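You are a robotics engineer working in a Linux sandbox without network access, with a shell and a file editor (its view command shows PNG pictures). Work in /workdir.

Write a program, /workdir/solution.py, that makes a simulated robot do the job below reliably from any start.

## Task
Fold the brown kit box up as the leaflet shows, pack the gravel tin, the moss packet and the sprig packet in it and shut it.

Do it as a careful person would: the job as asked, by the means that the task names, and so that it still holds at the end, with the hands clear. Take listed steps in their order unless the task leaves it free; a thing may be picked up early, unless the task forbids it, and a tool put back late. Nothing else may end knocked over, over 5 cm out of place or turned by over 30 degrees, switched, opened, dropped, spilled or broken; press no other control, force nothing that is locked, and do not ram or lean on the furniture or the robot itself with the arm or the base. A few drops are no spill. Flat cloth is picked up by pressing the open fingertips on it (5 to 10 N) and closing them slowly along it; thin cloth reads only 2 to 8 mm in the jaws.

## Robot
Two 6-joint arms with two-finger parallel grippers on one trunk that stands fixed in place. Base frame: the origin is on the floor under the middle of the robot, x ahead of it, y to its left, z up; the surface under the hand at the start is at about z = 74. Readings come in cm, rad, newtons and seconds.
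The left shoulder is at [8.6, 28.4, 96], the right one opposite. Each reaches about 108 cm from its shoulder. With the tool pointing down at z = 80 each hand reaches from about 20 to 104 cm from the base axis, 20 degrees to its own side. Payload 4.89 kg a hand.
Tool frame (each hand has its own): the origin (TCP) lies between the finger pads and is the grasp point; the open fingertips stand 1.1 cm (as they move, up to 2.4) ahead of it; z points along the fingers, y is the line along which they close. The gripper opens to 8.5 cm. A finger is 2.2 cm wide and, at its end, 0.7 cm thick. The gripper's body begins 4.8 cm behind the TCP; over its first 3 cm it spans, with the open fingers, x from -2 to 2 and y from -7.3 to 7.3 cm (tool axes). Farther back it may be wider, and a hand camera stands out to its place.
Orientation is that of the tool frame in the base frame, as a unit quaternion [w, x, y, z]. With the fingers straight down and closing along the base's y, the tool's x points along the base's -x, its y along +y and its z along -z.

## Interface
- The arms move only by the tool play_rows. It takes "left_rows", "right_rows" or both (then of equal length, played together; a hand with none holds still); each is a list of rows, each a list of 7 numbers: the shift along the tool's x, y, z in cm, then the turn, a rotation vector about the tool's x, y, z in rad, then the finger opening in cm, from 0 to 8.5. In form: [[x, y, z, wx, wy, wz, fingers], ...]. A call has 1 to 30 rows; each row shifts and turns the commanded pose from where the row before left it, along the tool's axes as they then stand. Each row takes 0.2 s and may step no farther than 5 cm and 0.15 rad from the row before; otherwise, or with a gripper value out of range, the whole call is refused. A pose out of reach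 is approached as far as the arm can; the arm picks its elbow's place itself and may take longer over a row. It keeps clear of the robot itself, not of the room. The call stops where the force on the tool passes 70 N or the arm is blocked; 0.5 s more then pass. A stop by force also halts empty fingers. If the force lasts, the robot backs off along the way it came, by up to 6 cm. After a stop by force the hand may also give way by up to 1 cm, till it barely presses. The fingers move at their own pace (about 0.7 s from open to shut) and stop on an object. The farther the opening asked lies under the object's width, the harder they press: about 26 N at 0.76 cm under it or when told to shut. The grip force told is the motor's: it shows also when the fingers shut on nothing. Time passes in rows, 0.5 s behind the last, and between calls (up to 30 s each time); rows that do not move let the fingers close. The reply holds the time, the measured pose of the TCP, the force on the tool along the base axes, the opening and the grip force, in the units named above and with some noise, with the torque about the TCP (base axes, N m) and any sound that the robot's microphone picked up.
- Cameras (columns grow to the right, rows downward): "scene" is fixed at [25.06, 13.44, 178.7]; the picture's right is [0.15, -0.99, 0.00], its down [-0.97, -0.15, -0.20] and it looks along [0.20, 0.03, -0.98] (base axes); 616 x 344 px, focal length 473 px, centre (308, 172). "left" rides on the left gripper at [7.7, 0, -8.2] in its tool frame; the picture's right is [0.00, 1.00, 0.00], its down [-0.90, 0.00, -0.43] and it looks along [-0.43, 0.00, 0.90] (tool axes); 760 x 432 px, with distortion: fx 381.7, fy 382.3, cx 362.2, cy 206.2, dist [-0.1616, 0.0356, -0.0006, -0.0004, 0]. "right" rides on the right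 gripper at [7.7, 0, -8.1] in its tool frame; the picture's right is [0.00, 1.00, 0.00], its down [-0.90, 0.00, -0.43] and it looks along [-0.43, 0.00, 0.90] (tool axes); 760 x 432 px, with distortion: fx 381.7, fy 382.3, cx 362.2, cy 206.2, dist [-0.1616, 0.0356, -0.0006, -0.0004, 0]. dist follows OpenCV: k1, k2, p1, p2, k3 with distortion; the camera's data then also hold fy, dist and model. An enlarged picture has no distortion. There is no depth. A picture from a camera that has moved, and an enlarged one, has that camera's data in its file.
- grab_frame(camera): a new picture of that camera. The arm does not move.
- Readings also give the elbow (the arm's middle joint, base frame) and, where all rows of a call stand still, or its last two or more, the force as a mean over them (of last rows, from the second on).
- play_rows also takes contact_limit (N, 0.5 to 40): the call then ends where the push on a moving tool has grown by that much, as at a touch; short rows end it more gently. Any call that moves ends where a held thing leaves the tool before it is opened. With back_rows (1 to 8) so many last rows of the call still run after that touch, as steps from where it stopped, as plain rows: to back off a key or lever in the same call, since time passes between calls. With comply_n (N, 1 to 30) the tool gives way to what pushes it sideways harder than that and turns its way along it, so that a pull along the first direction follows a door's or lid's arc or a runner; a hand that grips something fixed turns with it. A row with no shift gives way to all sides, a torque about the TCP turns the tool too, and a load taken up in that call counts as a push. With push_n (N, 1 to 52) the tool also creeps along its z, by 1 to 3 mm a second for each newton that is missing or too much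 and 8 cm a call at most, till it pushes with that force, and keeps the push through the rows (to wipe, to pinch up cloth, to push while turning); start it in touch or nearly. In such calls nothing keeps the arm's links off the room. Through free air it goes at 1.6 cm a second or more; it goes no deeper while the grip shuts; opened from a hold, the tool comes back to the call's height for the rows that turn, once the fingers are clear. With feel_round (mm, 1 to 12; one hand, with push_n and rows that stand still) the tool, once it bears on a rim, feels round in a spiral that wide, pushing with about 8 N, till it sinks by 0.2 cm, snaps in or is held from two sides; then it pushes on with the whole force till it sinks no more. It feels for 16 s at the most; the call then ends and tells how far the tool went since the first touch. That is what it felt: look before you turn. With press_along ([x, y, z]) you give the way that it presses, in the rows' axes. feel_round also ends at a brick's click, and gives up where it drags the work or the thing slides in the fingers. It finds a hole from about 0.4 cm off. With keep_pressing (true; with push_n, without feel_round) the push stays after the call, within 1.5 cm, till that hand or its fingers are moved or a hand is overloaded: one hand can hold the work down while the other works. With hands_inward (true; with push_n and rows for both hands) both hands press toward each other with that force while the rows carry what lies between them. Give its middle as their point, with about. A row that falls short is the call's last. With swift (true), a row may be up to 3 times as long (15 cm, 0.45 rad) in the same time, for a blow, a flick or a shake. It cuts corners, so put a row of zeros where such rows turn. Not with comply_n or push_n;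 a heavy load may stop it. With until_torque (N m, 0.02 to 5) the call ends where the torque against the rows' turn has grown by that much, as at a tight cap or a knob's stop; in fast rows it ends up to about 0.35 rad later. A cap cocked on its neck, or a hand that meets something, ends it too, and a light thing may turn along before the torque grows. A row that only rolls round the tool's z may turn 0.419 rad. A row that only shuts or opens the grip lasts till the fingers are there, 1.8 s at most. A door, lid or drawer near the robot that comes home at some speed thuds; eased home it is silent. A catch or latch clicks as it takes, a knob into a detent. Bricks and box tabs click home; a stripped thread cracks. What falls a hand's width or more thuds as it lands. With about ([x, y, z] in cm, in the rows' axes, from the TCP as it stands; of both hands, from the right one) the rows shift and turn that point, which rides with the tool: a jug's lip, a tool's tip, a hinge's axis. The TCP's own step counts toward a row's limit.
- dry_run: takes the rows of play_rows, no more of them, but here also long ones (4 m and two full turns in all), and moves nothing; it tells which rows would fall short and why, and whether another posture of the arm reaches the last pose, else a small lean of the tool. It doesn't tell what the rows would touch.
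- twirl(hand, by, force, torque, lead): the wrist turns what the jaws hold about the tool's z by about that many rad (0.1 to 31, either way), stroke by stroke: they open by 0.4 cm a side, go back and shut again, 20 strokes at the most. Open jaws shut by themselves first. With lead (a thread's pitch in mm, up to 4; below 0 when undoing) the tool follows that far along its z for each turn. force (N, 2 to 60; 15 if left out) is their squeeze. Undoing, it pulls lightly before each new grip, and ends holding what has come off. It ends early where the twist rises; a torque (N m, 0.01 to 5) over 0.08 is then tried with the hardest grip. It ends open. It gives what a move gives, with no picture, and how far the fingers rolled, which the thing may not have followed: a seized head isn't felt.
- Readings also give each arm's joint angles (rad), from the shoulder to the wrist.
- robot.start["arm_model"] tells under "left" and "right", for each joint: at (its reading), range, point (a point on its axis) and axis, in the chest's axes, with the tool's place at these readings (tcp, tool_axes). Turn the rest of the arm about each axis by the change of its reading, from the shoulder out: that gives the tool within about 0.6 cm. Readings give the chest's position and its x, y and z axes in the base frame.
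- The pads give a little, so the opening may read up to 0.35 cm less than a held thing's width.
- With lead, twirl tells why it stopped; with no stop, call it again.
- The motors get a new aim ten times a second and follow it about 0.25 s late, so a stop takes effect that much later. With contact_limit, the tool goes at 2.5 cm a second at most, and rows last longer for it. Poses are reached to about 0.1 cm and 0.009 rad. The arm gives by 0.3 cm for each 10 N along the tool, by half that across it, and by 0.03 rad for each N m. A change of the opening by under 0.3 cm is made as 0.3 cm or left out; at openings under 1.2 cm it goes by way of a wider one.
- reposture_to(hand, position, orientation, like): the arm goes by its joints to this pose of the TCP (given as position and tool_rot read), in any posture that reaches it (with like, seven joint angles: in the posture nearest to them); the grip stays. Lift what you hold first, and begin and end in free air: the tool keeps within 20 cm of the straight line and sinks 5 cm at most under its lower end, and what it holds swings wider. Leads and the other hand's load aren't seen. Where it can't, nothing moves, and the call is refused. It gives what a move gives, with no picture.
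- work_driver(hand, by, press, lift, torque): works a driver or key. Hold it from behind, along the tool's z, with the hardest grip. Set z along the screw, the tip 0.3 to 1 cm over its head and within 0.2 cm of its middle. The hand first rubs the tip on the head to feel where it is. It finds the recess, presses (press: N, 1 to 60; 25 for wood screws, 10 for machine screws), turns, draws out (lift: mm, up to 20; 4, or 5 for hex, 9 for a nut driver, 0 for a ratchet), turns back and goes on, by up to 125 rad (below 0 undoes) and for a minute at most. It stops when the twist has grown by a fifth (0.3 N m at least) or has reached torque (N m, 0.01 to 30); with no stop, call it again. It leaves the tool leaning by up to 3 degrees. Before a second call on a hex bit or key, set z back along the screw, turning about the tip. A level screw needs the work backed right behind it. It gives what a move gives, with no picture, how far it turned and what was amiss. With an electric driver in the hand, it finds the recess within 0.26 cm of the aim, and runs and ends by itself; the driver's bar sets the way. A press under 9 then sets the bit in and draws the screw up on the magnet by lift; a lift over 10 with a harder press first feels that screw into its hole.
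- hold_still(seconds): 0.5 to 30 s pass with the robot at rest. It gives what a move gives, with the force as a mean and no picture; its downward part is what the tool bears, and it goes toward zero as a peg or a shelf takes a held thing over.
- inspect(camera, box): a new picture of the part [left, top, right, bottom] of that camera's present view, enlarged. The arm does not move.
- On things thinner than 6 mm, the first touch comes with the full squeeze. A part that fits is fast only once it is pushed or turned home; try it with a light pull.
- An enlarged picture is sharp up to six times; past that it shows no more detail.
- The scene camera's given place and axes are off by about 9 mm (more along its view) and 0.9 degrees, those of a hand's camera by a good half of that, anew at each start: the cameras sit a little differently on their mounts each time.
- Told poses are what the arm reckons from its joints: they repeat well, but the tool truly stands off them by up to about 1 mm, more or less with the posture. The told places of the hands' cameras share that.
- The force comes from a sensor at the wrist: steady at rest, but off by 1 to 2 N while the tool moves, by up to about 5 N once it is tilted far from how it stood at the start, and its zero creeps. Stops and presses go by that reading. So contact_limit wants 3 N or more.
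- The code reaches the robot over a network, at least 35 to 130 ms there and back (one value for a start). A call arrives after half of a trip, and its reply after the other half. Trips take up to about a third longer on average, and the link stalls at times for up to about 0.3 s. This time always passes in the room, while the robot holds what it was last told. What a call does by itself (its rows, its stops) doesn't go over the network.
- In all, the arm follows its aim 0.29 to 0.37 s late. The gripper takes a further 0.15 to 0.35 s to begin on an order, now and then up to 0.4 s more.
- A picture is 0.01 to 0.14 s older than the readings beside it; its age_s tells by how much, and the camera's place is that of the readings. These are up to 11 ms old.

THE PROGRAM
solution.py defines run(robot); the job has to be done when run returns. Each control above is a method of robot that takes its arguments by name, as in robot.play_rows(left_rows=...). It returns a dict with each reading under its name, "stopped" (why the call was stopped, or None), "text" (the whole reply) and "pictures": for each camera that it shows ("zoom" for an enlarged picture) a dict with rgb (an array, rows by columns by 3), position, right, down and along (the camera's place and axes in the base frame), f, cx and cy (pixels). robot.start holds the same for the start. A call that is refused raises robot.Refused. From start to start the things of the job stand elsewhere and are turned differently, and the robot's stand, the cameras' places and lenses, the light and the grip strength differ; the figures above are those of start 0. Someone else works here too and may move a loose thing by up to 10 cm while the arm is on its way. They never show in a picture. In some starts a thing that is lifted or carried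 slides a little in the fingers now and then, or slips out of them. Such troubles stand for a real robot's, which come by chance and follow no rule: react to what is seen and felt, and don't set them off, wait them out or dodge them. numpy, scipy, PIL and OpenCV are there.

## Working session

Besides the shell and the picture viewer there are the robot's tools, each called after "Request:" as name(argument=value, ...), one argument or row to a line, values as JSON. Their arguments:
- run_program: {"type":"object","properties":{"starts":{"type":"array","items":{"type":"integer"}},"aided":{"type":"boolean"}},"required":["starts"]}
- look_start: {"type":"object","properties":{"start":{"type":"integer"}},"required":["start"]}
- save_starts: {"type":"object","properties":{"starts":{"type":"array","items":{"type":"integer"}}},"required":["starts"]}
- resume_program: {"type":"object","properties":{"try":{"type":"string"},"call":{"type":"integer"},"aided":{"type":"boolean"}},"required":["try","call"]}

Start 0 reads:
time_s: 0.0
left_position: [60.87, 38.89, 100.84]
left_tool_rot: [0.0, 0.0, 1.0, 0.0]
left_wrist_force: [0.0, 0.0, 0.0]
left_moment: [0.0, 0.0, 0.0]
left_grip_width: 8.51
left_finger_force: 0.0
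left_joint angles: [-0.19, 0.148, 0.0, 1.759, 1.908, 1.571, -0.188]
left_elbow: [12.31, 42.51, 137.99]
right_position: [63.97, -12.87, 100.14]
right_tool_rot: [-0.001, 0.0, 1.0, 0.0]
right_wrist_force: [0.0, 0.0, 0.0]
right_moment: [0.0, 0.0, 0.0]
right_grip_width: 8.51
right_finger_force: 0.1
right_joint angles: [0.257, 0.384, 0.0, 1.473, 1.855, 1.569, 0.257]
right_elbow: [21.2, -37.29, 135.38]
chest position: [0.01, 0.01, 95.99]
chest axes: [[1.0, 0.0, 0.0], [0.0, 1.0, 0.0], [0.0, 0.0, 1.0]]
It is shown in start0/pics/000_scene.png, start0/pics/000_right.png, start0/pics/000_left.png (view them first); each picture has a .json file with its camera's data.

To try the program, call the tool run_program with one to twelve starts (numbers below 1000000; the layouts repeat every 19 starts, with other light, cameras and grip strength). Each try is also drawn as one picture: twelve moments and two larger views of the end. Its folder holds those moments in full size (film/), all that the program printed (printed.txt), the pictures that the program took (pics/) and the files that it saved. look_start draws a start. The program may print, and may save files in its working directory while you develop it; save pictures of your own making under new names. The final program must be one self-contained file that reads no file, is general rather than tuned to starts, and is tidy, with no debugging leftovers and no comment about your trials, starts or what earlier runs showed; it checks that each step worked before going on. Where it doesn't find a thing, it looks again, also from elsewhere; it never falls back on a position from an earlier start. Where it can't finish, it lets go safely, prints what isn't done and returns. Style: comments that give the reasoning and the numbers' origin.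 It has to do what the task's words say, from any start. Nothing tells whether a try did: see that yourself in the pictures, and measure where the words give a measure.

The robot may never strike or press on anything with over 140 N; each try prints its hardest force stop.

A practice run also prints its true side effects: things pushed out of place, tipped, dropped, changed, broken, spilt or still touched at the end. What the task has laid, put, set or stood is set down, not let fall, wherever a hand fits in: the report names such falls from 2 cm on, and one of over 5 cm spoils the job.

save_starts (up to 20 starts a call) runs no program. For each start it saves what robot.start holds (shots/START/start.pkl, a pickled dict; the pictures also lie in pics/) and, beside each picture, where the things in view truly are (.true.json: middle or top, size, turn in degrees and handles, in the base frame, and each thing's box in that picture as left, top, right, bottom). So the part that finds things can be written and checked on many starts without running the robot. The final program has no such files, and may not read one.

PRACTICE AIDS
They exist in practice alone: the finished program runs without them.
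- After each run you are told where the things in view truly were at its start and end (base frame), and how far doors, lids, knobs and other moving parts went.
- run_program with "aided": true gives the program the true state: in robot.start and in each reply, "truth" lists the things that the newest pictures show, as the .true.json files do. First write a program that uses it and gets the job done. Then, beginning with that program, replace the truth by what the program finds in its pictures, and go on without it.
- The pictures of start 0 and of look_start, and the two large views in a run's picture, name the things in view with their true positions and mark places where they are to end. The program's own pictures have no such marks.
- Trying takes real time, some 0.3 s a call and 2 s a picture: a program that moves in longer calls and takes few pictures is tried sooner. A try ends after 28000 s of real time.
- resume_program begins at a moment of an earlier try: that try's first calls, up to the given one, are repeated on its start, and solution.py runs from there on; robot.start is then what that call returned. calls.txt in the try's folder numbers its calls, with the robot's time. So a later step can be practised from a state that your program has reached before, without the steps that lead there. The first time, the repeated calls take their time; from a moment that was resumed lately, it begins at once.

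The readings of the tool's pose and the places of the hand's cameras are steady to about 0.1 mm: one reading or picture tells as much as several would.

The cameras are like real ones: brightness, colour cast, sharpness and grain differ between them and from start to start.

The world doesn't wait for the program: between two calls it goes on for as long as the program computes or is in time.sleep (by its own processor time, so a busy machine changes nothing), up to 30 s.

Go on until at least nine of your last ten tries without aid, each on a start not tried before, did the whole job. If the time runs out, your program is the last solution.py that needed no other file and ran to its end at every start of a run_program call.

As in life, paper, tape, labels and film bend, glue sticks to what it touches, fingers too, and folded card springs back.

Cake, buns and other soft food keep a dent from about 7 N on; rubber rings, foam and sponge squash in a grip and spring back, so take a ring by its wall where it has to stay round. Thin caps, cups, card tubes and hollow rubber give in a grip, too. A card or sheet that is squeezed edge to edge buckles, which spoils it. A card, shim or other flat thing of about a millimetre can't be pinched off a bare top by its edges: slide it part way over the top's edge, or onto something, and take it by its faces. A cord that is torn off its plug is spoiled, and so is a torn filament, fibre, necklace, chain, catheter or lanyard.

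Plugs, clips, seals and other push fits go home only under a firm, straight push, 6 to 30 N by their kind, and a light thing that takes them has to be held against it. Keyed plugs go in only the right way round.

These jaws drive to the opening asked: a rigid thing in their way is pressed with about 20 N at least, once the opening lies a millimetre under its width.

```bash
cd /workdir; ls -laR . | head -50; nproc; free -g; python3 -V; python3 -c "import numpy, scipy, cv2, PIL; print(numpy.__version__, scipy.__version__, cv2.__version__, PIL.__version__)"; for f in start0/pics/*.json; do echo $f; cat $f; echo; done
```

```text
.:
total 16
drwxr-xr-x  4 agent agent 4096 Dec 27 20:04 .
drwxr-xr-x 22 root  root  4096 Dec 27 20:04 ..
drwxr-xr-x  2 agent agent 4096 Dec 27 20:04 pics
drwxr-xr-x  3 agent agent 4096 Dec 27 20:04 start0

./pics:
total 8
drwxr-xr-x 2 agent agent 4096 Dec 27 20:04 .
drwxr-xr-x 4 agent agent 4096 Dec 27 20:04 ..

./start0:
total 12
drwxr-xr-x 3 agent agent 4096 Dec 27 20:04 .
drwxr-xr-x 4 agent agent 4096 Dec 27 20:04 ..
drwxr-xr-x 2 agent agent 4096 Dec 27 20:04 pics

./start0/pics:
total 1188
drwxr-xr-x 2 agent agent   4096 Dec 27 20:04 .
drwxr-xr-x 3 agent agent   4096 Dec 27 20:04 ..
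-rw-r--r-- 1 agent agent    271 Jan  1  1970 000_left.json
-rw-r--r-- 1 agent agent 428792 Jan  1  1970 000_left.png
-rw-r--r-- 1 agent agent    274 Jan  1  1970 000_right.json
-rw-r--r-- 1 agent agent 407632 Jan  1  1970 000_right.png
-rw-r--r-- 1 agent agent    194 Jan  1  1970 000_scene.json
-rw-r--r-- 1 agent agent 352981 Jan  1  1970 000_scene.png
2
               total        used        free      shared  buff/cache   available
Mem:               3           0           3           0           0           3
Swap:              0           0           0
Python 3.13.15
2.3.5 1.16.1 4.12.0 12.3.0
start0/pics/000_left.json
{"position": [53.22, 38.93, 108.9], "right": [0.0003, 1.0, 0.001], "down": [0.9027, -0.0007, 0.4302], "along": [0.4302, 0.0008, -0.9027], "f": 381.7, "cx": 362.2, "cy": 206.2, "fy": 382.3, "dist": [-0.1616, 0.0356, -0.0006, -0.0004, 0], "model": "radial", "age_s": 0.046}
start0/pics/000_right.json
{"position": [56.12, -12.83, 108.3], "right": [-0.0002, 1.0, 0.0017], "down": [0.9031, -0.0005, 0.4294], "along": [0.4294, 0.0016, -0.9031], "f": 381.7, "cx": 362.2, "cy": 206.2, "fy": 382.3, "dist": [-0.1616, 0.0356, -0.0006, -0.0004, 0], "model": "radial", "age_s": 0.035}
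start0/pics/000_scene.json
{"position": [25.06, 13.44, 178.7], "right": [0.1547, -0.988, 0.0], "down": [-0.9676, -0.1515, -0.2019], "along": [0.1995, 0.0312, -0.9794], "f": 472.6, "cx": 308.0, "cy": 172.0, "age_s": 0.029}
```

View /workdir/start0/pics/000_scene.png

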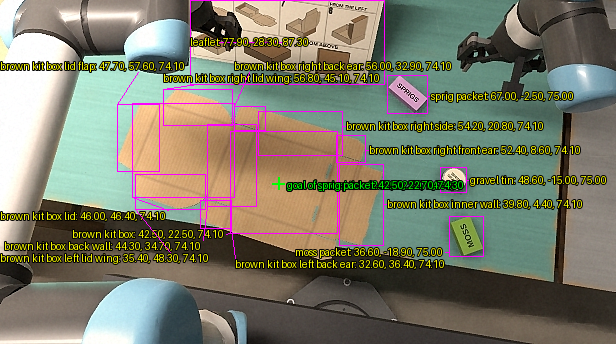

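View /workdir/start0/pics/000_right.png

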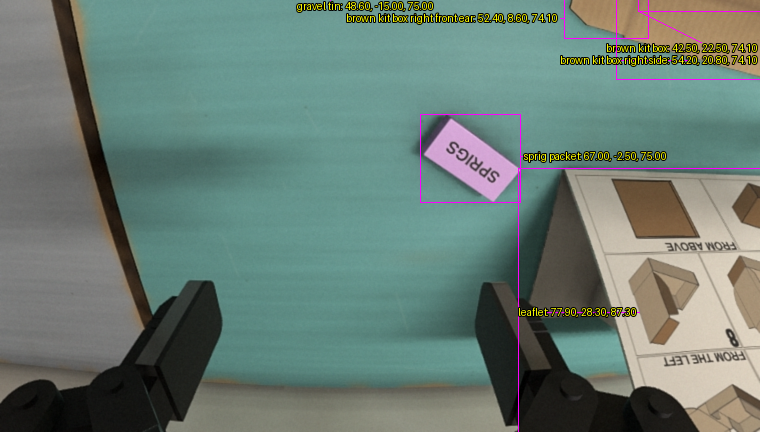

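View /workdir/start0/pics/000_left.png

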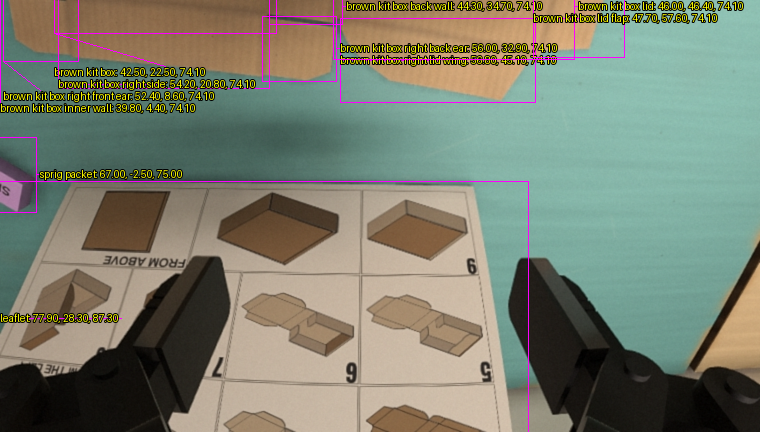

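Request:
save_starts(
  starts=[0,1,2,3,4,5,6,7,8,9,10,11,12,13,14,15,16,17,18],
)

```text
shots/0: start.pkl, pics/000_scene.true.json, pics/000_right.true.json, pics/000_left.true.json
shots/1: start.pkl, pics/000_scene.true.json, pics/000_right.true.json, pics/000_left.true.json
shots/2: start.pkl, pics/000_scene.true.json, pics/000_right.true.json, pics/000_left.true.json
shots/3: start.pkl, pics/000_scene.true.json, pics/000_right.true.json, pics/000_left.true.json
shots/4: start.pkl, pics/000_scene.true.json, pics/000_right.true.json, pics/000_left.true.json
shots/5: start.pkl, pics/000_scene.true.json, pics/000_right.true.json, pics/000_left.true.json
shots/6: start.pkl, pics/000_scene.true.json, pics/000_right.true.json, pics/000_left.true.json
shots/7: start.pkl, pics/000_scene.true.json, pics/000_right.true.json, pics/000_left.true.json
shots/8: start.pkl, pics/000_scene.true.json, pics/000_right.true.json, pics/000_left.true.json
shots/9: start.pkl, pics/000_scene.true.json, pics/000_right.true.json, pics/000_left.true.json
shots/10: start.pkl, pics/000_scene.true.json, pics/000_right.true.json, pics/000_left.true.json
shots/11: start.pkl, pics/000_scene.true.json, pics/000_right.true.json, pics/000_left.true.json
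shots/12: start.pkl, pics/000_scene.true.json, pics/000_right.true.json, pics/000_left.true.json
shots/13: start.pkl, pics/000_scene.true.json, pics/000_right.true.json, pics/000_left.true.json
shots/14: start.pkl, pics/000_scene.true.json, pics/000_right.true.json, pics/000_left.true.json
shots/15: start.pkl, pics/000_scene.true.json, pics/000_right.true.json, pics/000_left.true.json
shots/16: start.pkl, pics/000_scene.true.json, pics/000_right.true.json, pics/000_left.true.json
shots/17: start.pkl, pics/000_scene.true.json, pics/000_right.true.json, pics/000_left.true.json
shots/18: start.pkl, pics/000_scene.true.json, pics/000_right.true.json, pics/000_left.true.json
```

```bash
cd /workdir; ls -R shots/0; cat shots/0/pics/000_scene.true.json; python3 -c "
import pickle
d=pickle.load(open('shots/0/start.pkl','rb'))
for k,v in d.items():
    if k=='pictures':
        for c,p in v.items(): print(c,{kk:(vv if kk!='rgb' else vv.shape) for kk,vv in p.items()})
    else: print(k,v)
"
python3 - <<'E'
from PIL import Image
ims=[Image.open(f'/workdir/shots/{i}/pics/000_scene.png') for i in range(19)]
print([i.size for i in ims])
for n,(a,b) in enumerate([(0,10),(10,19)]):
    W=Image.new('RGB',(616*3,344*4))
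    for k,i in enumerate(range(a,b)):
        W.paste(ims[i],((k%3)*616,(k//3)*344))
    W.save(f'/workdir/pics/all{n}.png')
E
```

```text
shots/0:
pics
start.pkl

shots/0/pics:
000_left.json
000_left.png
000_left.true.json
000_right.json
000_right.png
000_right.true.json
000_scene.json
000_scene.png
000_scene.true.json
{"time_s": 0.0, "things": [{"name": "brown kit box", "centre": [42.5, 22.5, 74.1], "size": [18.3, 19.3, 0.3], "yaw": -8.0, "tilt": 0, "foot_top_z": [74.0, 74.3], "box": [230, 131, 337, 233]}, {"name": "gravel tin", "centre": [48.6, -15.0, 75.0], "size": [5.3, 5.3, 2.0], "yaw": -128.0, "tilt": 0, "foot_top_z": [74.0, 76.0], "box": [440, 167, 466, 192]}, {"name": "brown kit box inside", "top": [42.5, 22.7, 74.3], "size": [15.6, 15.6], "yaw": -8.0}, {"name": "moss packet", "centre": [36.6, -18.9, 75.0], "size": [7.5, 4.5, 2.0], "yaw": 28.0, "tilt": 0, "foot_top_z": [74.0, 76.0], "box": [449, 216, 483, 256]}, {"name": "sprig packet", "centre": [67.0, -2.5, 75.0], "size": [8.5, 4.0, 2.0], "yaw": -123.0, "tilt": 0, "foot_top_z": [74.0, 76.0], "box": [387, 75, 427, 113]}, {"name": "leaflet", "centre": [77.9, 28.3, 87.3], "size": [42.0, 19.3, 26.5], "yaw": -91.0, "tilt": 0, "foot_top_z": [74.0, 100.5], "box": [190, 0, 384, 84]}, {"name": "brown kit box right lid wing", "centre": [56.8, 45.1, 74.1], "handles": [[58.5, 46.1, 74.1]], "moves": "turns", "axis": [-0.15, -0.99, 0.0], "pivot": [54.6, 45.1, 74.1], "now": 0.0, "shut_open": [90.0, 0.0], "box": [163, 89, 232, 125]}, {"name": "brown kit box right back ear", "centre": [56.0, 32.9, 74.1], "handles": [[55.9, 35.2, 74.1]], "moves": "turns", "axis": [0.99, -0.15, 0.0], "pivot": [55.6, 30.0, 74.1], "now": 0.0, "shut_open": [90.0, 0.0], "box": [234, 106, 265, 130]}, {"name": "brown kit box lid", "centre": [46.0, 46.4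, 74.1], "moves": "turns", "axis": [0.99, -0.15, 0.0], "pivot": [44.7, 37.3, 74.1], "now": 0.0, "shut_open": [90.0, 0.0], "box": [132, 103, 234, 197]}, {"name": "brown kit box back wall", "centre": [44.3, 34.7, 74.1], "moves": "turns", "axis": [0.99, -0.15, 0.0], "pivot": [43.9, 32.1, 74.1], "now": -0.0, "shut_open": [90.0, 0.0], "box": [207, 124, 256, 206]}, {"name": "brown kit box right side", "centre": [54.2, 20.8, 74.1], "moves": "turns", "axis": [-0.15, -0.99, 0.0], "pivot": [51.5, 21.2, 74.1], "now": 0.0, "shut_open": [90.0, 0.0], "box": [258, 111, 342, 155]}, {"name": "brown kit box lid flap", "centre": [47.7, 57.6, 74.1], "handles": [[47.9, 59.1, 74.1]], "moves": "turns", "axis": [0.99, -0.15, 0.0], "pivot": [47.4, 55.4, 74.1], "now": 0.0, "shut_open": [90.0, 0.0], "box": [117, 104, 159, 171]}, {"name": "brown kit box right front ear", "centre": [52.4, 8.6, 74.1], "handles": [[51.6, 6.5, 74.1]], "moves": "turns", "axis": [-0.99, 0.15, 0.0], "pivot": [52.9, 11.5, 74.1], "now": -0.0, "shut_open": [90.0, 0.0], "box": [336, 135, 365, 162]}, {"name": "brown kit box left lid wing", "centre": [35.4, 48.3, 74.1], "handles": [[34.0, 49.8, 74.1]], "moves": "turns", "axis": [0.15, 0.99, 0.0], "pivot": [37.4, 47.7, 74.1], "now": 0.0, "shut_open": [90.0, 0.0], "box": [135, 174, 205, 209]}, {"name": "brown kit box left back ear", "centre": [32.6, 36.4, 74.1], "handles": [[34.0, 38.4, 74.1]], "moves": "turns", "axis": [0.99, -0.15, 0.0], "pivot": [32.1, 33.5, 74.1], "now": 0.0, "shut_open": [90.0, 0.0], "box": [200, 200, 231, 228]}, {"name": "brown kit box inner wall", "centre": [39.8, 4.4, 74.1], "handles": [[39.5, 2.6, 74.1]], "moves": "turns", "axis": [-0.99, 0.15, 0.0], "pivot": [40.2, 7.0, 74.1], "now": -0.0, "shut_open": [90.0, 0.0], "box": [339, 164, 383, 245]}]}stopped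 None
text time_s: 0.0
left_position: [60.87, 38.89, 100.84]
left_tool_rot: [0.0, 0.0, 1.0, 0.0]
left_wrist_force: [0.0, 0.0, 0.0]
left_moment: [0.0, 0.0, 0.0]
left_grip_width: 8.51
left_finger_force: 0.0
left_joint angles: [-0.19, 0.148, 0.0, 1.759, 1.908, 1.571, -0.188]
left_elbow: [12.31, 42.51, 137.99]
right_position: [63.97, -12.87, 100.14]
right_tool_rot: [-0.001, 0.0, 1.0, 0.0]
right_wrist_force: [0.0, 0.0, 0.0]
right_moment: [0.0, 0.0, 0.0]
right_grip_width: 8.51
right_finger_force: 0.1
right_joint angles: [0.257, 0.384, 0.0, 1.473, 1.855, 1.569, 0.257]
right_elbow: [21.2, -37.29, 135.38]
chest position: [0.01, 0.01, 95.99]
chest axes: [[1.0, 0.0, 0.0], [0.0, 1.0, 0.0], [0.0, 0.0, 1.0]]
time_s 0.0
left_position [60.87, 38.89, 100.84]
left_tool_rot [0.0, 0.0, 1.0, 0.0]
left_wrist_force [0.0, 0.0, 0.0]
left_moment [0.0, 0.0, 0.0]
left_grip_width 8.51
left_finger_force 0.0
left_joint angles [-0.19, 0.148, 0.0, 1.759, 1.908, 1.571, -0.188]
left_elbow [12.31, 42.51, 137.99]
right_position [63.97, -12.87, 100.14]
right_tool_rot [-0.001, 0.0, 1.0, 0.0]
right_wrist_force [0.0, 0.0, 0.0]
right_moment [0.0, 0.0, 0.0]
right_grip_width 8.51
right_finger_force 0.1
right_joint angles [0.257, 0.384, 0.0, 1.473, 1.855, 1.569, 0.257]
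right_elbow [21.2, -37.29, 135.38]
chest position [0.01, 0.01, 95.99]
chest axes [[1.0, 0.0, 0.0], [0.0, 1.0, 0.0], [0.0, 0.0, 1.0]]
scene {'position': array([ 25.06,  13.44, 178.7 ]), 'right': array([ 0.1547, -0.988 ,  0.    ]), 'down': array([-0.9676, -0.1515, -0.2019]), 'along': array([ 0.1995,  0.0312, -0.9794]), 'f': 472.6, 'cx': 308.0, 'cy': 172.0, 'age_s': 0.029, 'rgb': (344, 616, 3)}
right {'position': array([ 56.12, -12.83, 108.3 ]), 'right': array([-2.0e-04,  1.0e+00,  1.7e-03]), 'down': array([ 9.031e-01, -5.000e-04,  4.294e-01]), 'along': array([ 0.4294,  0.0016, -0.9031]), 'f': 381.7, 'cx': 362.2, 'cy': 206.2, 'fy': 382.3, 'dist': array([-0.1616,  0.0356, -0.0006, -0.0004,  0.    ]), 'model': 'radial', 'age_s': 0.035, 'rgb': (432, 760, 3)}
left {'position': array([ 53.22,  38.93, 108.9 ]), 'right': array([3.e-04, 1.e+00, 1.e-03]), 'down': array([ 9.027e-01, -7.000e-04,  4.302e-01]), 'along': array([ 4.302e-01,  8.000e-04, -9.027e-01]), 'f': 381.7, 'cx': 362.2, 'cy': 206.2, 'fy': 382.3, 'dist': array([-0.1616,  0.0356, -0.0006, -0.0004,  0.    ]), 'model': 'radial', 'age_s': 0.046, 'rgb': (432, 760, 3)}
arm_model {'left': {'at': [-0.18937, 0.14888, 0.0, 1.75929, 1.90817, 1.5708, -0.18919], 'range': [[-2.96706, 2.96706], [-1.65806, 1.95477], [0.0, 0.0], [0.03491, 2.86234], [-1.15192, 4.76475], [-2.96706, 2.96706], [-3.05433, 3.05433]], 'point': [[6.0, 42.0, 0.0], [8.6, 28.45, 0.0], [8.6, 28.45, 0.0], [12.33, 42.5, 42.03], [48.65, 49.47, 29.06], [51.05, 36.99, 29.06], [60.87, 38.88, 19.06]], 'axis': [[0.0, 0.0, -1.0], [-0.1883, 0.9821, 0.0], [0.0, 0.0, 0.0], [-0.1883, 0.9821, 0.0], [0.1883, -0.9821, 0.0], [0.9821, 0.1883, 0.0001], [-0.0001, 0.0, 1.0]], 'slides': [False, False, False, False, False, False, False], 'tcp': [60.87, 38.88, 4.85], 'tool_axes': [[-1.0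, -0.0002, -0.0001], [-0.0002, 1.0, 0.0], [0.0001, 0.0, -1.0]]}, 'right': {'at': [0.25744, 0.38345, 0.0, 1.47358, 1.85598, 1.56975, 0.25656], 'range': [[-2.96706, 2.96706], [-1.65806, 1.95477], [0.0, 0.0], [0.03491, 2.86234], [-1.15192, 4.76475], [-2.96706, 2.96706], [-3.05433, 3.05433]], 'point': [[6.0, -42.0, 0.0], [2.49, -28.65, 0.0], [2.49, -28.65, 0.0], [21.2, -37.28, 39.41], [57.56, -27.7, 28.35], [54.33, -15.42, 28.35], [63.99, -12.87, 18.34]], 'axis': [[0.0, 0.0, 1.0], [-0.2546, 0.9671, 0.0], [0.0, 0.0, 0.0], [-0.2546, 0.9671, 0.0], [0.2546, -0.9671, 0.0], [-0.9671, -0.2546, 0.001], [-0.0012, 0.0008, -1.0]], 'slides': [False, False, False, False, False, False, False], 'tcp': [63.97, -12.86, 4.14], 'tool_axes': [[-1.0, -0.0008, 0.0012], [-0.0008, 1.0, 0.0008], [-0.0012, 0.0008, -1.0]]}}
[(616, 344), (616, 344), (616, 344), (616, 344), (616, 344), (616, 344), (616, 344), (616, 344), (616, 344), (616, 344), (616, 344), (616, 344), (616, 344), (616, 344), (616, 344), (616, 344), (616, 344), (616, 344), (616, 344)]
```

View /workdir/pics/all0.png

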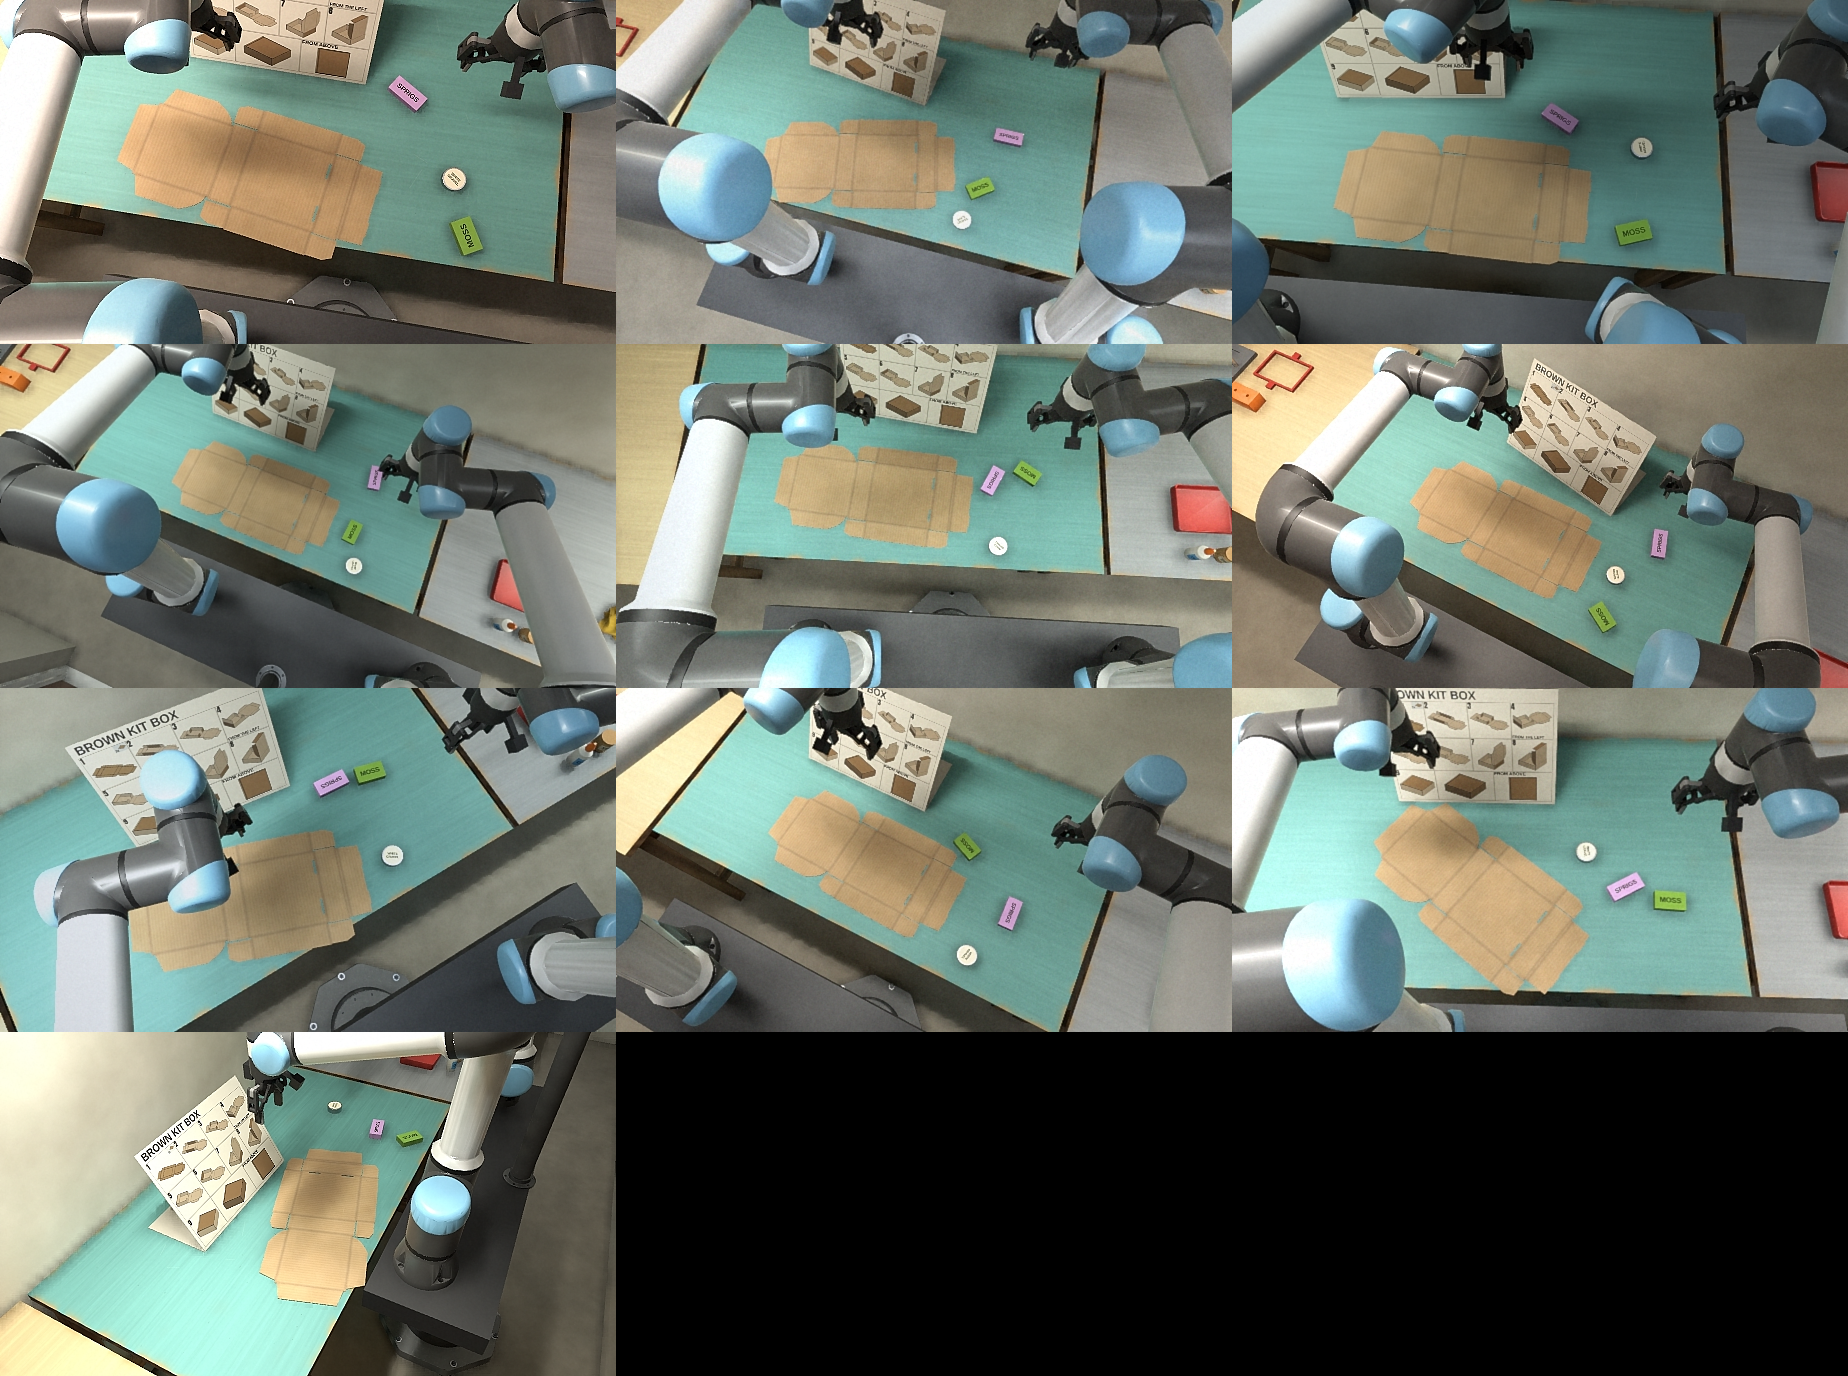

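View /workdir/pics/all1.png

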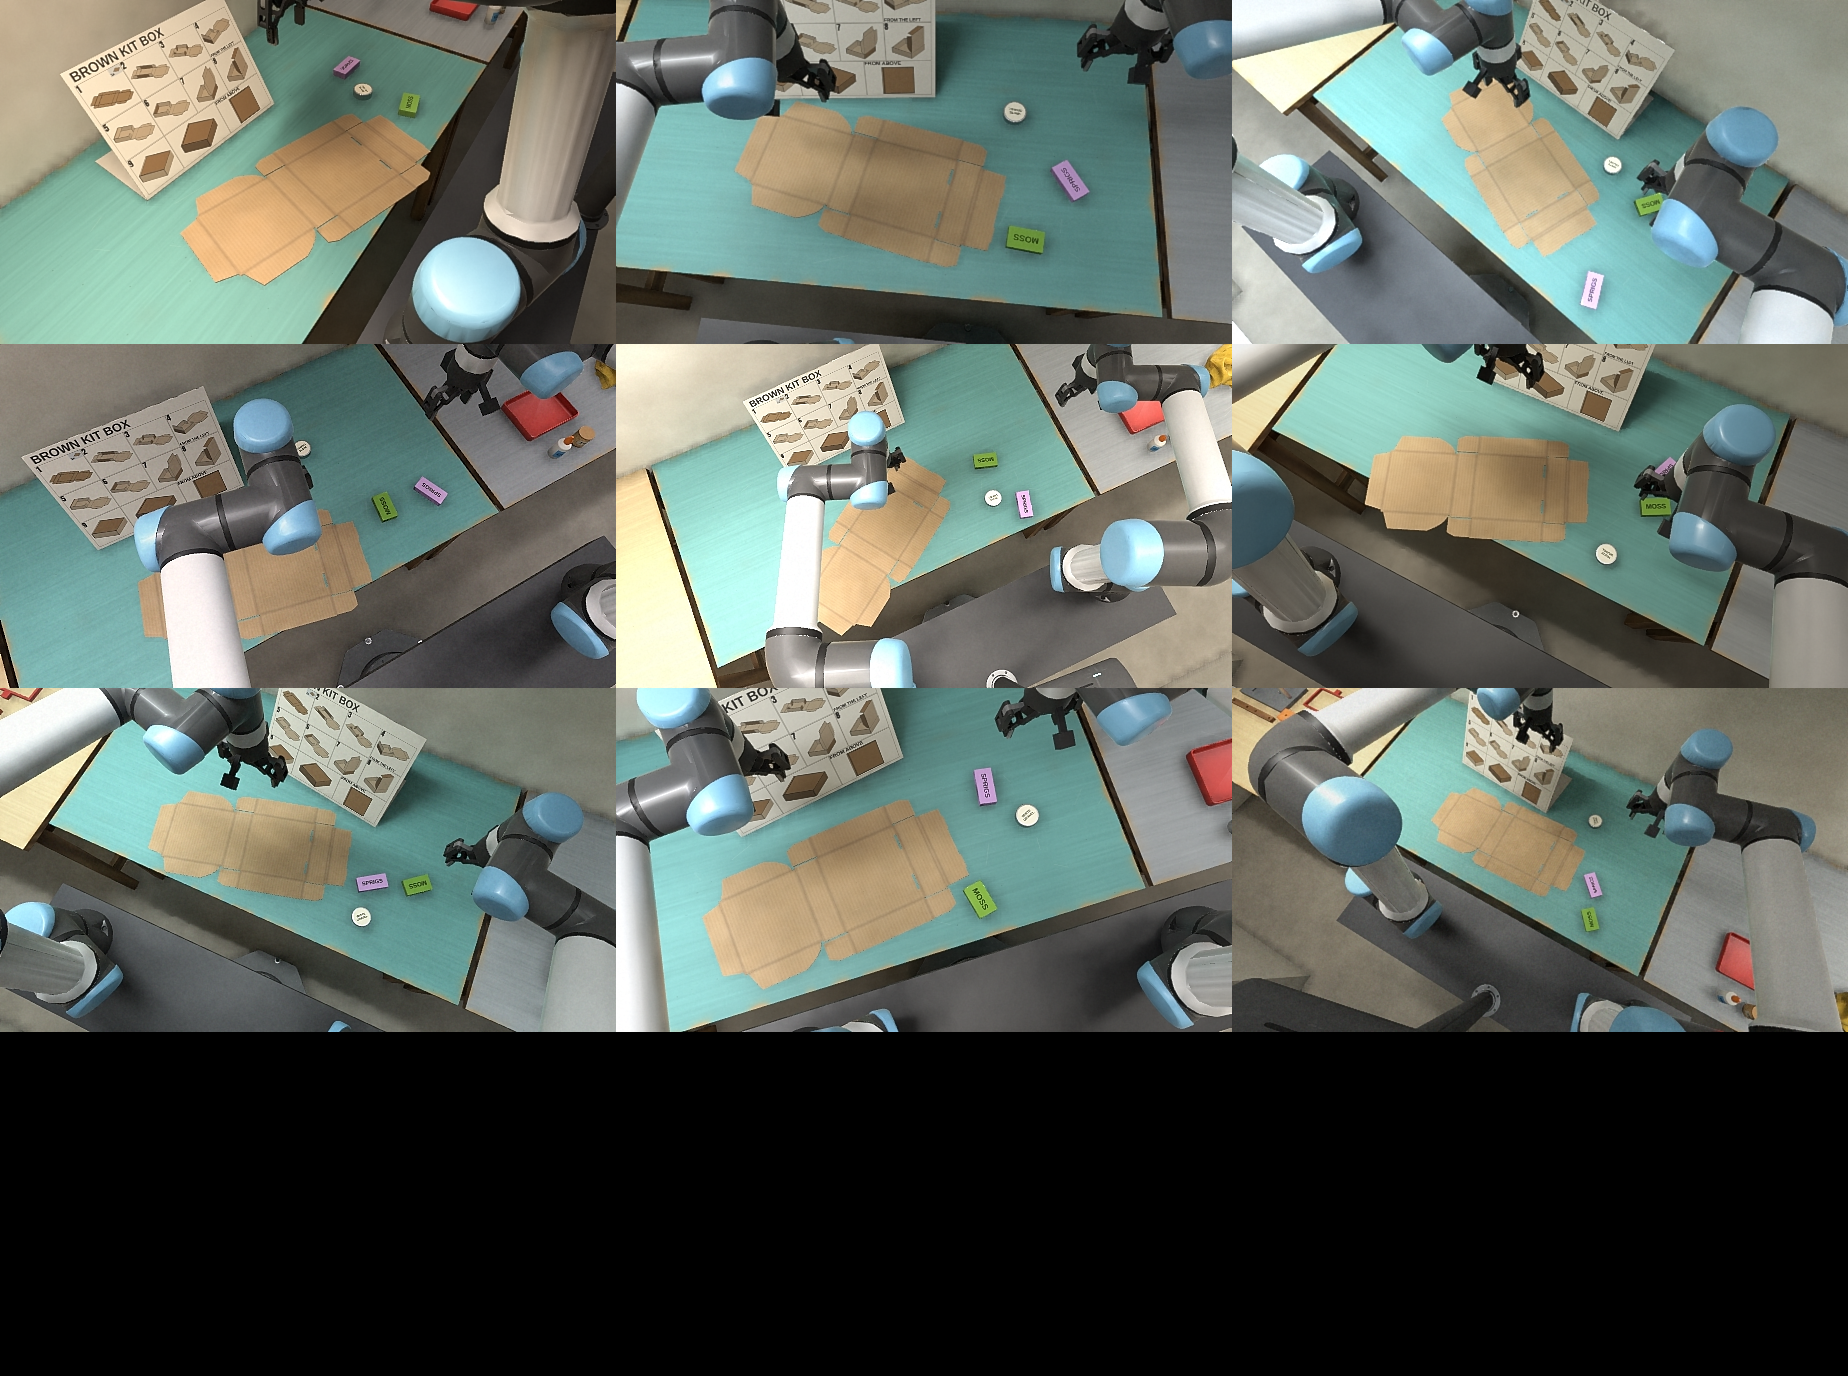

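```bash
cd /workdir; python3 - <<'E'
import json,pickle,numpy as np
for i in range(19):
    T={}
    for c in ['scene','left','right']:
        for t in json.load(open(f'shots/{i}/pics/000_{c}.true.json'))['things']: T[t['name']]=t
    d=pickle.load(open(f'shots/{i}/start.pkl','rb'))
    s=f"{i:2d} "
    for n in ['brown kit box','leaflet','gravel tin','moss packet','sprig packet']:
        t=T.get(n)
        s+= f"| {n[:5]} {t['centre']} {t['yaw']:.0f} " if t else f'| {n} none '
    print(s)
    print('     ',T['brown kit box']['size'],T['leaflet']['size'],d['left_position'],d['right_position'],d['chest position'],np.round(d['chest axes'][0],2), d['pictures']['scene']['position'],d['pictures']['scene']['f'])
    if i in(6,10): print(sorted(T))
E
```

```text
 0 | brown [42.5, 22.5, 74.1] -8 | leafl [77.9, 28.3, 87.3] -91 | grave [48.6, -15.0, 75.0] -128 | moss  [36.6, -18.9, 75.0] 28 | sprig [67.0, -2.5, 75.0] -123 
      [18.3, 19.3, 0.3] [42.0, 19.3, 26.5] [60.87, 38.89, 100.84] [63.97, -12.87, 100.14] [0.01, 0.01, 95.99] [1. 0. 0.] [ 25.06  13.44 178.7 ] 472.6
 1 | brown [39.5, 20.8, 74.1] 13 | leafl [73.6, 33.8, 87.3] -98 | grave [27.6, -5.4, 75.0] -50 | moss  [38.3, -8.5, 75.0] -53 | sprig [56.5, -13.6, 75.0] -90 
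      [18.3, 19.3, 0.3] [42.0, 19.3, 26.5] [57.85, 30.72, 105.38] [65.44, -16.81, 103.4] [-0.0, 0.01, 95.99] [1. 0. 0.] [  4.47  -1.63 177.94] 365.4
 2 | brown [38.6, -2.1, 74.1] -2 | leafl [72.2, 20.8, 87.3] -86 | grave [53.0, -34.9, 75.0] 10 | moss  [32.3, -33.3, 75.0] -73 | sprig [59.2, -15.0, 75.0] -122 
      [18.3, 19.3, 0.3] [42.0, 19.3, 26.5] [56.02, -1.77, 104.11] [48.22, -47.62, 105.01] [-0.0, -0.01, 96.01] [1. 0. 0.] [  9.31 -13.69 181.28] 472.6
 3 | brown [42.6, 21.5, 74.1] 0 | leafl [75.3, 36.8, 87.3] -91 | grave [31.8, -11.2, 75.0] -170 | moss  [42.3, -6.9, 75.0] -5 | sprig [63.5, -7.7, 75.0] 9 
      [18.3, 19.3, 0.3] [42.0, 19.3, 26.5] [62.52, 35.88, 100.32] [54.4, -13.31, 99.69] [0.01, 0.01, 96.01] [1. 0. 0.] [ 18.43  -1.72 177.56] 306.2
 4 | brown [50.2, 21.1, 74.1] -5 | leafl [83.7, 18.7, 87.3] -98 | grave [36.2, -7.8, 75.0] 49 | moss  [58.9, -16.5, 75.0] 57 | sprig [55.9, -6.0, 75.0] 153 
      [18.3, 19.3, 0.3] [42.0, 19.3, 26.5] [59.49, 32.78, 104.14] [61.1, -15.23, 102.0] [-0.0, -0.0, 95.98] [1. 0. 0.] [ 22.2   13.52 179.86] 360.2
 5 | brown [47.5, 17.7, 74.1] -1 | leafl [78.4, 16.1, 87.3] -103 | grave [47.8, -10.8, 75.0] -151 | moss  [35.1, -12.2, 75.0] 57 | sprig [62.3, -18.6, 75.0] 15 
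      [18.3, 19.3, 0.3] [42.0, 19.3, 26.5] [61.09, 32.44, 106.43] [65.44, -18.66, 99.07] [-0.02, 0.02, 96.0] [1. 0. 0.] [  5.09  -9.79 205.88] 472.6
 6 | brown [50.1, 5.8, 74.1] -19 | leafl [85.8, 9.8, 87.3] -96 | grave [44.3, -22.5, 75.0] -124 | moss  [66.3, -29.7, 75.0] -104 | sprig [68.8, -19.4, 75.0] 87 
      [18.3, 19.3, 0.3] [42.0, 19.3, 26.5] [59.58, 12.68, 102.75] [54.3, -41.48, 101.09] [-0.01, -0.01, 96.0] [1. 0. 0.] [ 32.14  10.29 179.9 ] 430.4
['brown kit box', 'brown kit box back wall', 'brown kit box front wall', 'brown kit box inside', 'brown kit box left back ear', 'brown kit box left lid wing', 'brown kit box left side', 'brown kit box lid', 'brown kit box right back ear', 'brown kit box right front ear', 'brown kit box right lid wing', 'brown kit box right side', 'gravel tin', 'leaflet', 'moss packet', 'sprig packet']
 7 | brown [49.7, 9.2, 74.1] -2 | leafl [81.2, 29.1, 87.3] -91 | grave [37.7, -20.7, 75.0] 166 | moss  [66.1, -8.1, 75.0] 64 | sprig [53.3, -26.8, 75.0] -179 
      [18.3, 19.3, 0.3] [42.0, 19.3, 26.5] [63.08, 22.04, 108.04] [63.56, -31.94, 103.98] [-0.01, -0.0, 95.99] [1. 0. 0.] [ 22.09 -15.26 178.91] 382.5
 8 | brown [38.5, 19.6, 74.1] -37 | leafl [77.5, 27.7, 87.3] -90 | grave [53.9, -1.5, 75.0] -172 | moss  [41.6, -21.7, 75.0] -93 | sprig [44.9, -11.1, 75.0] -62 
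      [18.3, 19.3, 0.3] [42.0, 19.3, 26.5] [63.67, 37.85, 99.95] [51.9, -21.2, 104.42] [-0.0, -0.0, 96.02] [1. 0. 0.] [ 13.37   8.31 176.  ] 430.2
 9 | brown [39.8, 24.7, 74.1] 18 | leafl [68.3, 37.8, 87.3] -90 | grave [56.7, -17.1, 75.0] -77 | moss  [26.7, -11.0, 75.0] 50 | sprig [38.3, -11.3, 75.0] -77 
      [18.3, 19.3, 0.3] [42.0, 19.3, 26.5] [52.79, 32.37, 103.84] [53.16, -17.76, 98.8] [-0.02, 0.01, 96.01] [1. 0. 0.] [ -3.04 116.96 168.81] 472.6
10 | brown [39.3, 11.7, 74.1] -19 | leafl [77.7, 21.1, 87.3] -95 | grave [48.9, -16.0, 75.0] -35 | moss  [35.9, -17.7, 75.0] -75 | sprig [58.3, -23.6, 75.0] 88 
      [18.3, 19.3, 0.3] [42.0, 19.3, 26.5] [55.21, 9.73, 104.05] [63.86, -40.68, 101.75] [-0.0, 0.01, 96.0] [1. 0. 0.] [  7.46  74.08 149.58] 445.3
['brown kit box', 'brown kit box back wall', 'brown kit box front wall', 'brown kit box inner wall', 'brown kit box inside', 'brown kit box left side', 'brown kit box lid', 'brown kit box right back ear', 'brown kit box right front ear', 'brown kit box right lid wing', 'brown kit box right side', 'brown kit box wall top', 'gravel tin', 'leaflet', 'moss packet', 'sprig packet']
11 | brown [47.4, 20.0, 74.1] -11 | leafl [77.5, 37.1, 87.3] -85 | grave [67.0, -3.3, 75.0] 84 | moss  [37.8, -6.3, 75.0] 84 | sprig [51.6, -15.6, 75.0] 34 
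      [18.3, 19.3, 0.3] [42.0, 19.3, 26.5] [53.79, 37.73, 102.04] [64.49, -16.39, 100.77] [0.0, -0.0, 96.0] [1. 0. 0.] [ 16.45  10.77 173.09] 472.6
12 | brown [47.1, 8.3, 74.1] -19 | leafl [83.0, 17.2, 87.3] -91 | grave [65.0, -7.4, 75.0] 100 | moss  [62.1, -22.2, 75.0] 146 | sprig [33.8, -23.4, 75.0] 23 
      [18.3, 19.3, 0.3] [42.0, 19.3, 26.5] [52.24, 20.31, 100.67] [51.08, -23.05, 106.27] [0.0, 0.01, 96.01] [1. 0. 0.] [ 20.38 -18.08 175.44] 372.9
13 | brown [47.8, 20.5, 74.1] -13 | leaflet none | grave [77.2, 0.4, 75.0] 99 | moss  [50.8, -11.3, 75.0] -8 | sprig [48.8, -25.2, 75.0] 23 Traceback (most recent call last):
  File "<stdin>", line 12, in <module>
KeyError: 'leaflet'
```

```bash
cd /workdir; python3 - <<'E'
import json,pickle,numpy as np
A={}
for i in range(19):
    T={}
    for c in ['scene','left','right']:
        for t in json.load(open(f'shots/{i}/pics/000_{c}.true.json'))['things']: T[t['name']]=t
    d=pickle.load(open(f'shots/{i}/start.pkl','rb'))
    s=f"{i:2d} "
    for n in ['brown kit box','leaflet','gravel tin','moss packet','sprig packet']:
        t=T.get(n)
        s+= f"| {n[:5]} {t['centre']} {t['yaw']:.0f} " if t else f'| {n} none '
    if i>12: print(s)
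    b=T['brown kit box']; a=np.radians(b['yaw']); R=np.array([[np.cos(a),-np.sin(a),0],[np.sin(a),np.cos(a),0],[0,0,1]])
    for n,t in T.items():
        if 'pivot' in t:
            f=lambda p:R.T@(np.array(p)-b['centre'])
            A.setdefault(n,[]).append(np.r_[f(t['centre']),f(t['pivot']),R.T@t['axis'],f(t.get('handles',[t['centre']])[0]),t['shut_open']])
        if n.endswith('inside'): A.setdefault(n,[]).append(R.T@(np.array(t['top'])-b['centre']))
np.set_printoptions(precision=2,suppress=True,linewidth=200)
for n,v in sorted(A.items()): print(f'{n[14:]:16s}',len(v),np.mean(v,0))
E
```

```text
13 | brown [47.8, 20.5, 74.1] -13 | leaflet none | grave [77.2, 0.4, 75.0] 99 | moss  [50.8, -11.3, 75.0] -8 | sprig [48.8, -25.2, 75.0] 23 
14 | brown [50.1, 9.6, 74.1] 34 | leafl [87.4, 13.1, 87.3] -87 | grave [42.7, -23.3, 75.0] 85 | moss  [55.3, -26.7, 75.0] 72 | sprig [36.8, -31.5, 75.0] 164 
15 | brown [49.5, 11.6, 74.1] 23 | leafl [86.2, 13.7, 87.3] -88 | grave [44.3, -18.8, 75.0] 84 | moss  [61.5, -25.1, 75.0] -62 | sprig [71.5, -23.5, 75.0] 159 
16 | brown [50.8, 7.7, 74.1] 14 | leafl [81.3, 2.6, 87.3] -100 | grave [41.0, -22.1, 75.0] -45 | moss  [55.9, -33.4, 75.0] 128 | sprig [51.4, -21.4, 75.0] -57 
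17 | brown [40.2, 20.3, 74.1] 7 | leafl [71.2, 27.4, 87.3] -79 | grave [43.5, -18.3, 75.0] -66 | moss  [28.2, -1.8, 75.0] -167 | sprig [53.0, -11.2, 75.0] 172 
18 | brown [41.8, 15.2, 74.1] 1 | leafl [69.4, 34.9, 87.3] -96 | grave [63.1, -3.5, 75.0] -141 | moss  [28.7, -17.5, 75.0] 40 | sprig [40.0, -13.3, 75.0] 44 
back wall        19 [ 0.02 12.33  0.   -0.01  9.65  0.    1.    0.    0.    0.02 12.33  0.   90.    0.  ]
front wall       13 [  0.02 -12.32   0.     0.01  -9.66   0.    -1.    -0.     0.     0.02 -12.32   0.    90.     0.  ]
inner wall       15 [  0.01 -18.26   0.     0.03 -15.63   0.    -1.    -0.     0.     0.01 -20.07   0.    90.     0.  ]
inside           19 [-0.01  0.18  0.2 ]
left back ear    11 [-11.76  12.28   0.   -11.84   9.35   0.     1.    -0.     0.   -10.71  14.55   0.    90.     0.  ]
left front ear   4 [-11.77 -12.3    0.   -11.85  -9.36   0.    -1.    -0.     0.   -10.71 -14.55   0.    90.     0.  ]
left lid wing    6 [-10.76  24.5    0.    -8.65  24.18   0.     0.     1.     0.   -12.35  25.76   0.    90.     0.  ]
left side        11 [-11.81  -0.     0.    -9.14   0.     0.    -0.     1.     0.   -11.81  -0.     0.    90.     0.  ]
lid              17 [ 0.02 24.14  0.    0.01 14.95  0.    1.    0.    0.    0.02 24.14  0.   90.    0.  ]
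lid flap         7 [ 0.1  35.47  0.    0.09 33.24  0.    1.   -0.    0.    0.11 36.96  0.   90.    0.  ]
right back ear   19 [11.8  12.26  0.   11.88  9.33  0.    1.    0.    0.   11.38 14.53  0.   90.    0.  ]
right front ear  19 [ 11.81 -12.25   0.    11.88  -9.32   0.    -1.    -0.     0.    11.38 -14.52   0.    90.     0.  ]
right lid wing   16 [10.78 24.49  0.    8.69 24.14  0.    0.   -1.    0.   12.38 25.71  0.   90.    0.  ]
right side       19 [11.81  0.    0.    9.16  0.01  0.    0.   -1.    0.   11.81  0.    0.   90.    0.  ]
wall top         14 [  0.03 -15.31   0.     0.02 -14.96   0.    -1.    -0.     0.     0.03 -15.31   0.    90.     0.  ]
```

```bash
mkdir -p /workdir/dev; cd /workdir; cat > dev/base.py <<'E'
import numpy as np, cv2, pickle, time
from scipy.spatial.transform import Rotation as Rot
np.set_printoptions(precision=2, suppress=True, linewidth=200)

def quat2R(q): return Rot.from_quat([q[1],q[2],q[3],q[0]]).as_matrix()
def R2quat(R):
    q=Rot.from_matrix(R).as_quat(); return [float(q[3]),float(q[0]),float(q[1]),float(q[2])]
def unit(v):
    v=np.asarray(v,float); return v/np.linalg.norm(v)
def frame(z,y=None,x=None):
    z=unit(z)
    if y is not None:
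        y=np.asarray(y,float); y=unit(y-z*(y@z)); return np.c_[np.cross(y,z),y,z]
    x=np.asarray(x,float); x=unit(x-z*(x@z)); return np.c_[x,np.cross(z,x),z]

class Bot:
    def __init__(s,robot):
        s.r=robot; s.last=robot.start
        s.grip={h:min(8.5,s.last[h+'_grip_width']) for h in('left','right')}
    def pose(s,h): return np.array(s.last[h+'_position'],float),quat2R(s.last[h+'_tool_rot'])
    def rows(s,h,wps,n):
        p,R=s.pose(h); out=[]
        for (p1,R1,g),k in zip(wps,n):
            rv=Rot.from_matrix(R.T@R1).as_rotvec()/k; d=(np.asarray(p1,float)-p)/k
            for i in range(k):
                out.append([*map(float,R.T@d),*map(float,rv),float(g)])
                R=R@Rot.from_rotvec(rv).as_matrix()
            p=np.asarray(p1,float)
        return out
    def go(s,left=None,right=None,step=4.0,turn=0.13,**kw):
        W={h:w for h,w in(('left',left),('right',right)) if w is not None}
        for h in W:
            if isinstance(W[h],tuple): W[h]=[W[h]]
            L=[]
            for w in W[h]:
                if len(w)==3: s.grip[h]=w[2]
                L.append((np.asarray(w[0],float),w[1],s.grip[h]))
            W[h]=L
        m=max(len(w) for w in W.values()); n=[1]*m
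        for h in W:
            W[h]+= [W[h][-1]]*(m-len(W[h]))
            p,R=s.pose(h)
            for i,(p1,R1,g) in enumerate(W[h]):
                n[i]=max(n[i],int(np.ceil(np.linalg.norm(p1-p)/step)),int(np.ceil(Rot.from_matrix(R.T@R1).magnitude()/turn)))
                p,R=p1,R1
        rows={h:s.rows(h,W[h],n) for h in W}
        for i in range(0,sum(n),30):
            s.last=s.r.play_rows(**{h+'_rows':rows[h][i:i+30] for h in W},**kw)
            if s.last['stopped']: print('STOPPED',s.last['stopped']); break
        return s.last
    def pic(s,cam,name=None,box=None):
        r=s.r.grab_frame(camera=cam) if box is None else s.r.inspect(camera=cam,box=box)
        p=r['pictures'][cam if box is None else 'zoom']
        if name: 
            cv2.imwrite(name+'.png',p['rgb'][:,:,::-1]); pickle.dump((p,r.get('truth')),open(name+'.pkl','wb'))
        return p
E
cat > dev/t1.py <<'E'
def run(robot):
    b=Bot(robot)
    print(robot.start.keys())
    # look at leaflet with left camera
    D=frame([0,0,-1],y=[0,1,0])
    p,R=b.pose('left')
    # camera on the far side turned: camera upright looking forward-down
    Rl=frame([0.45,0,-1],y=[0,1,0])
    r=b.go(left=([50,28,100],Rl))
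    print(r['text']); print(r.keys(), r['pictures'].keys())
    b.pic('left','leaf')
    for i,bx in enumerate([[150,0,400,220],[350,0,600,220],[150,150,400,370],[350,150,600,370]]):
        b.pic('left',f'leaf{i}',bx)
    r=b.go(left=([45,22,110],frame([0,0,-1],y=[0,1,0])))
    b.pic('left','blank0')
    r=b.go(left=([36,22,105],frame([-0.3,0,-1],y=[0,1,0])))
    b.pic('left','blank1')
    print(r['text'])
E
cat dev/base.py dev/t1.py > solution.py
```

```text
(no output)
```

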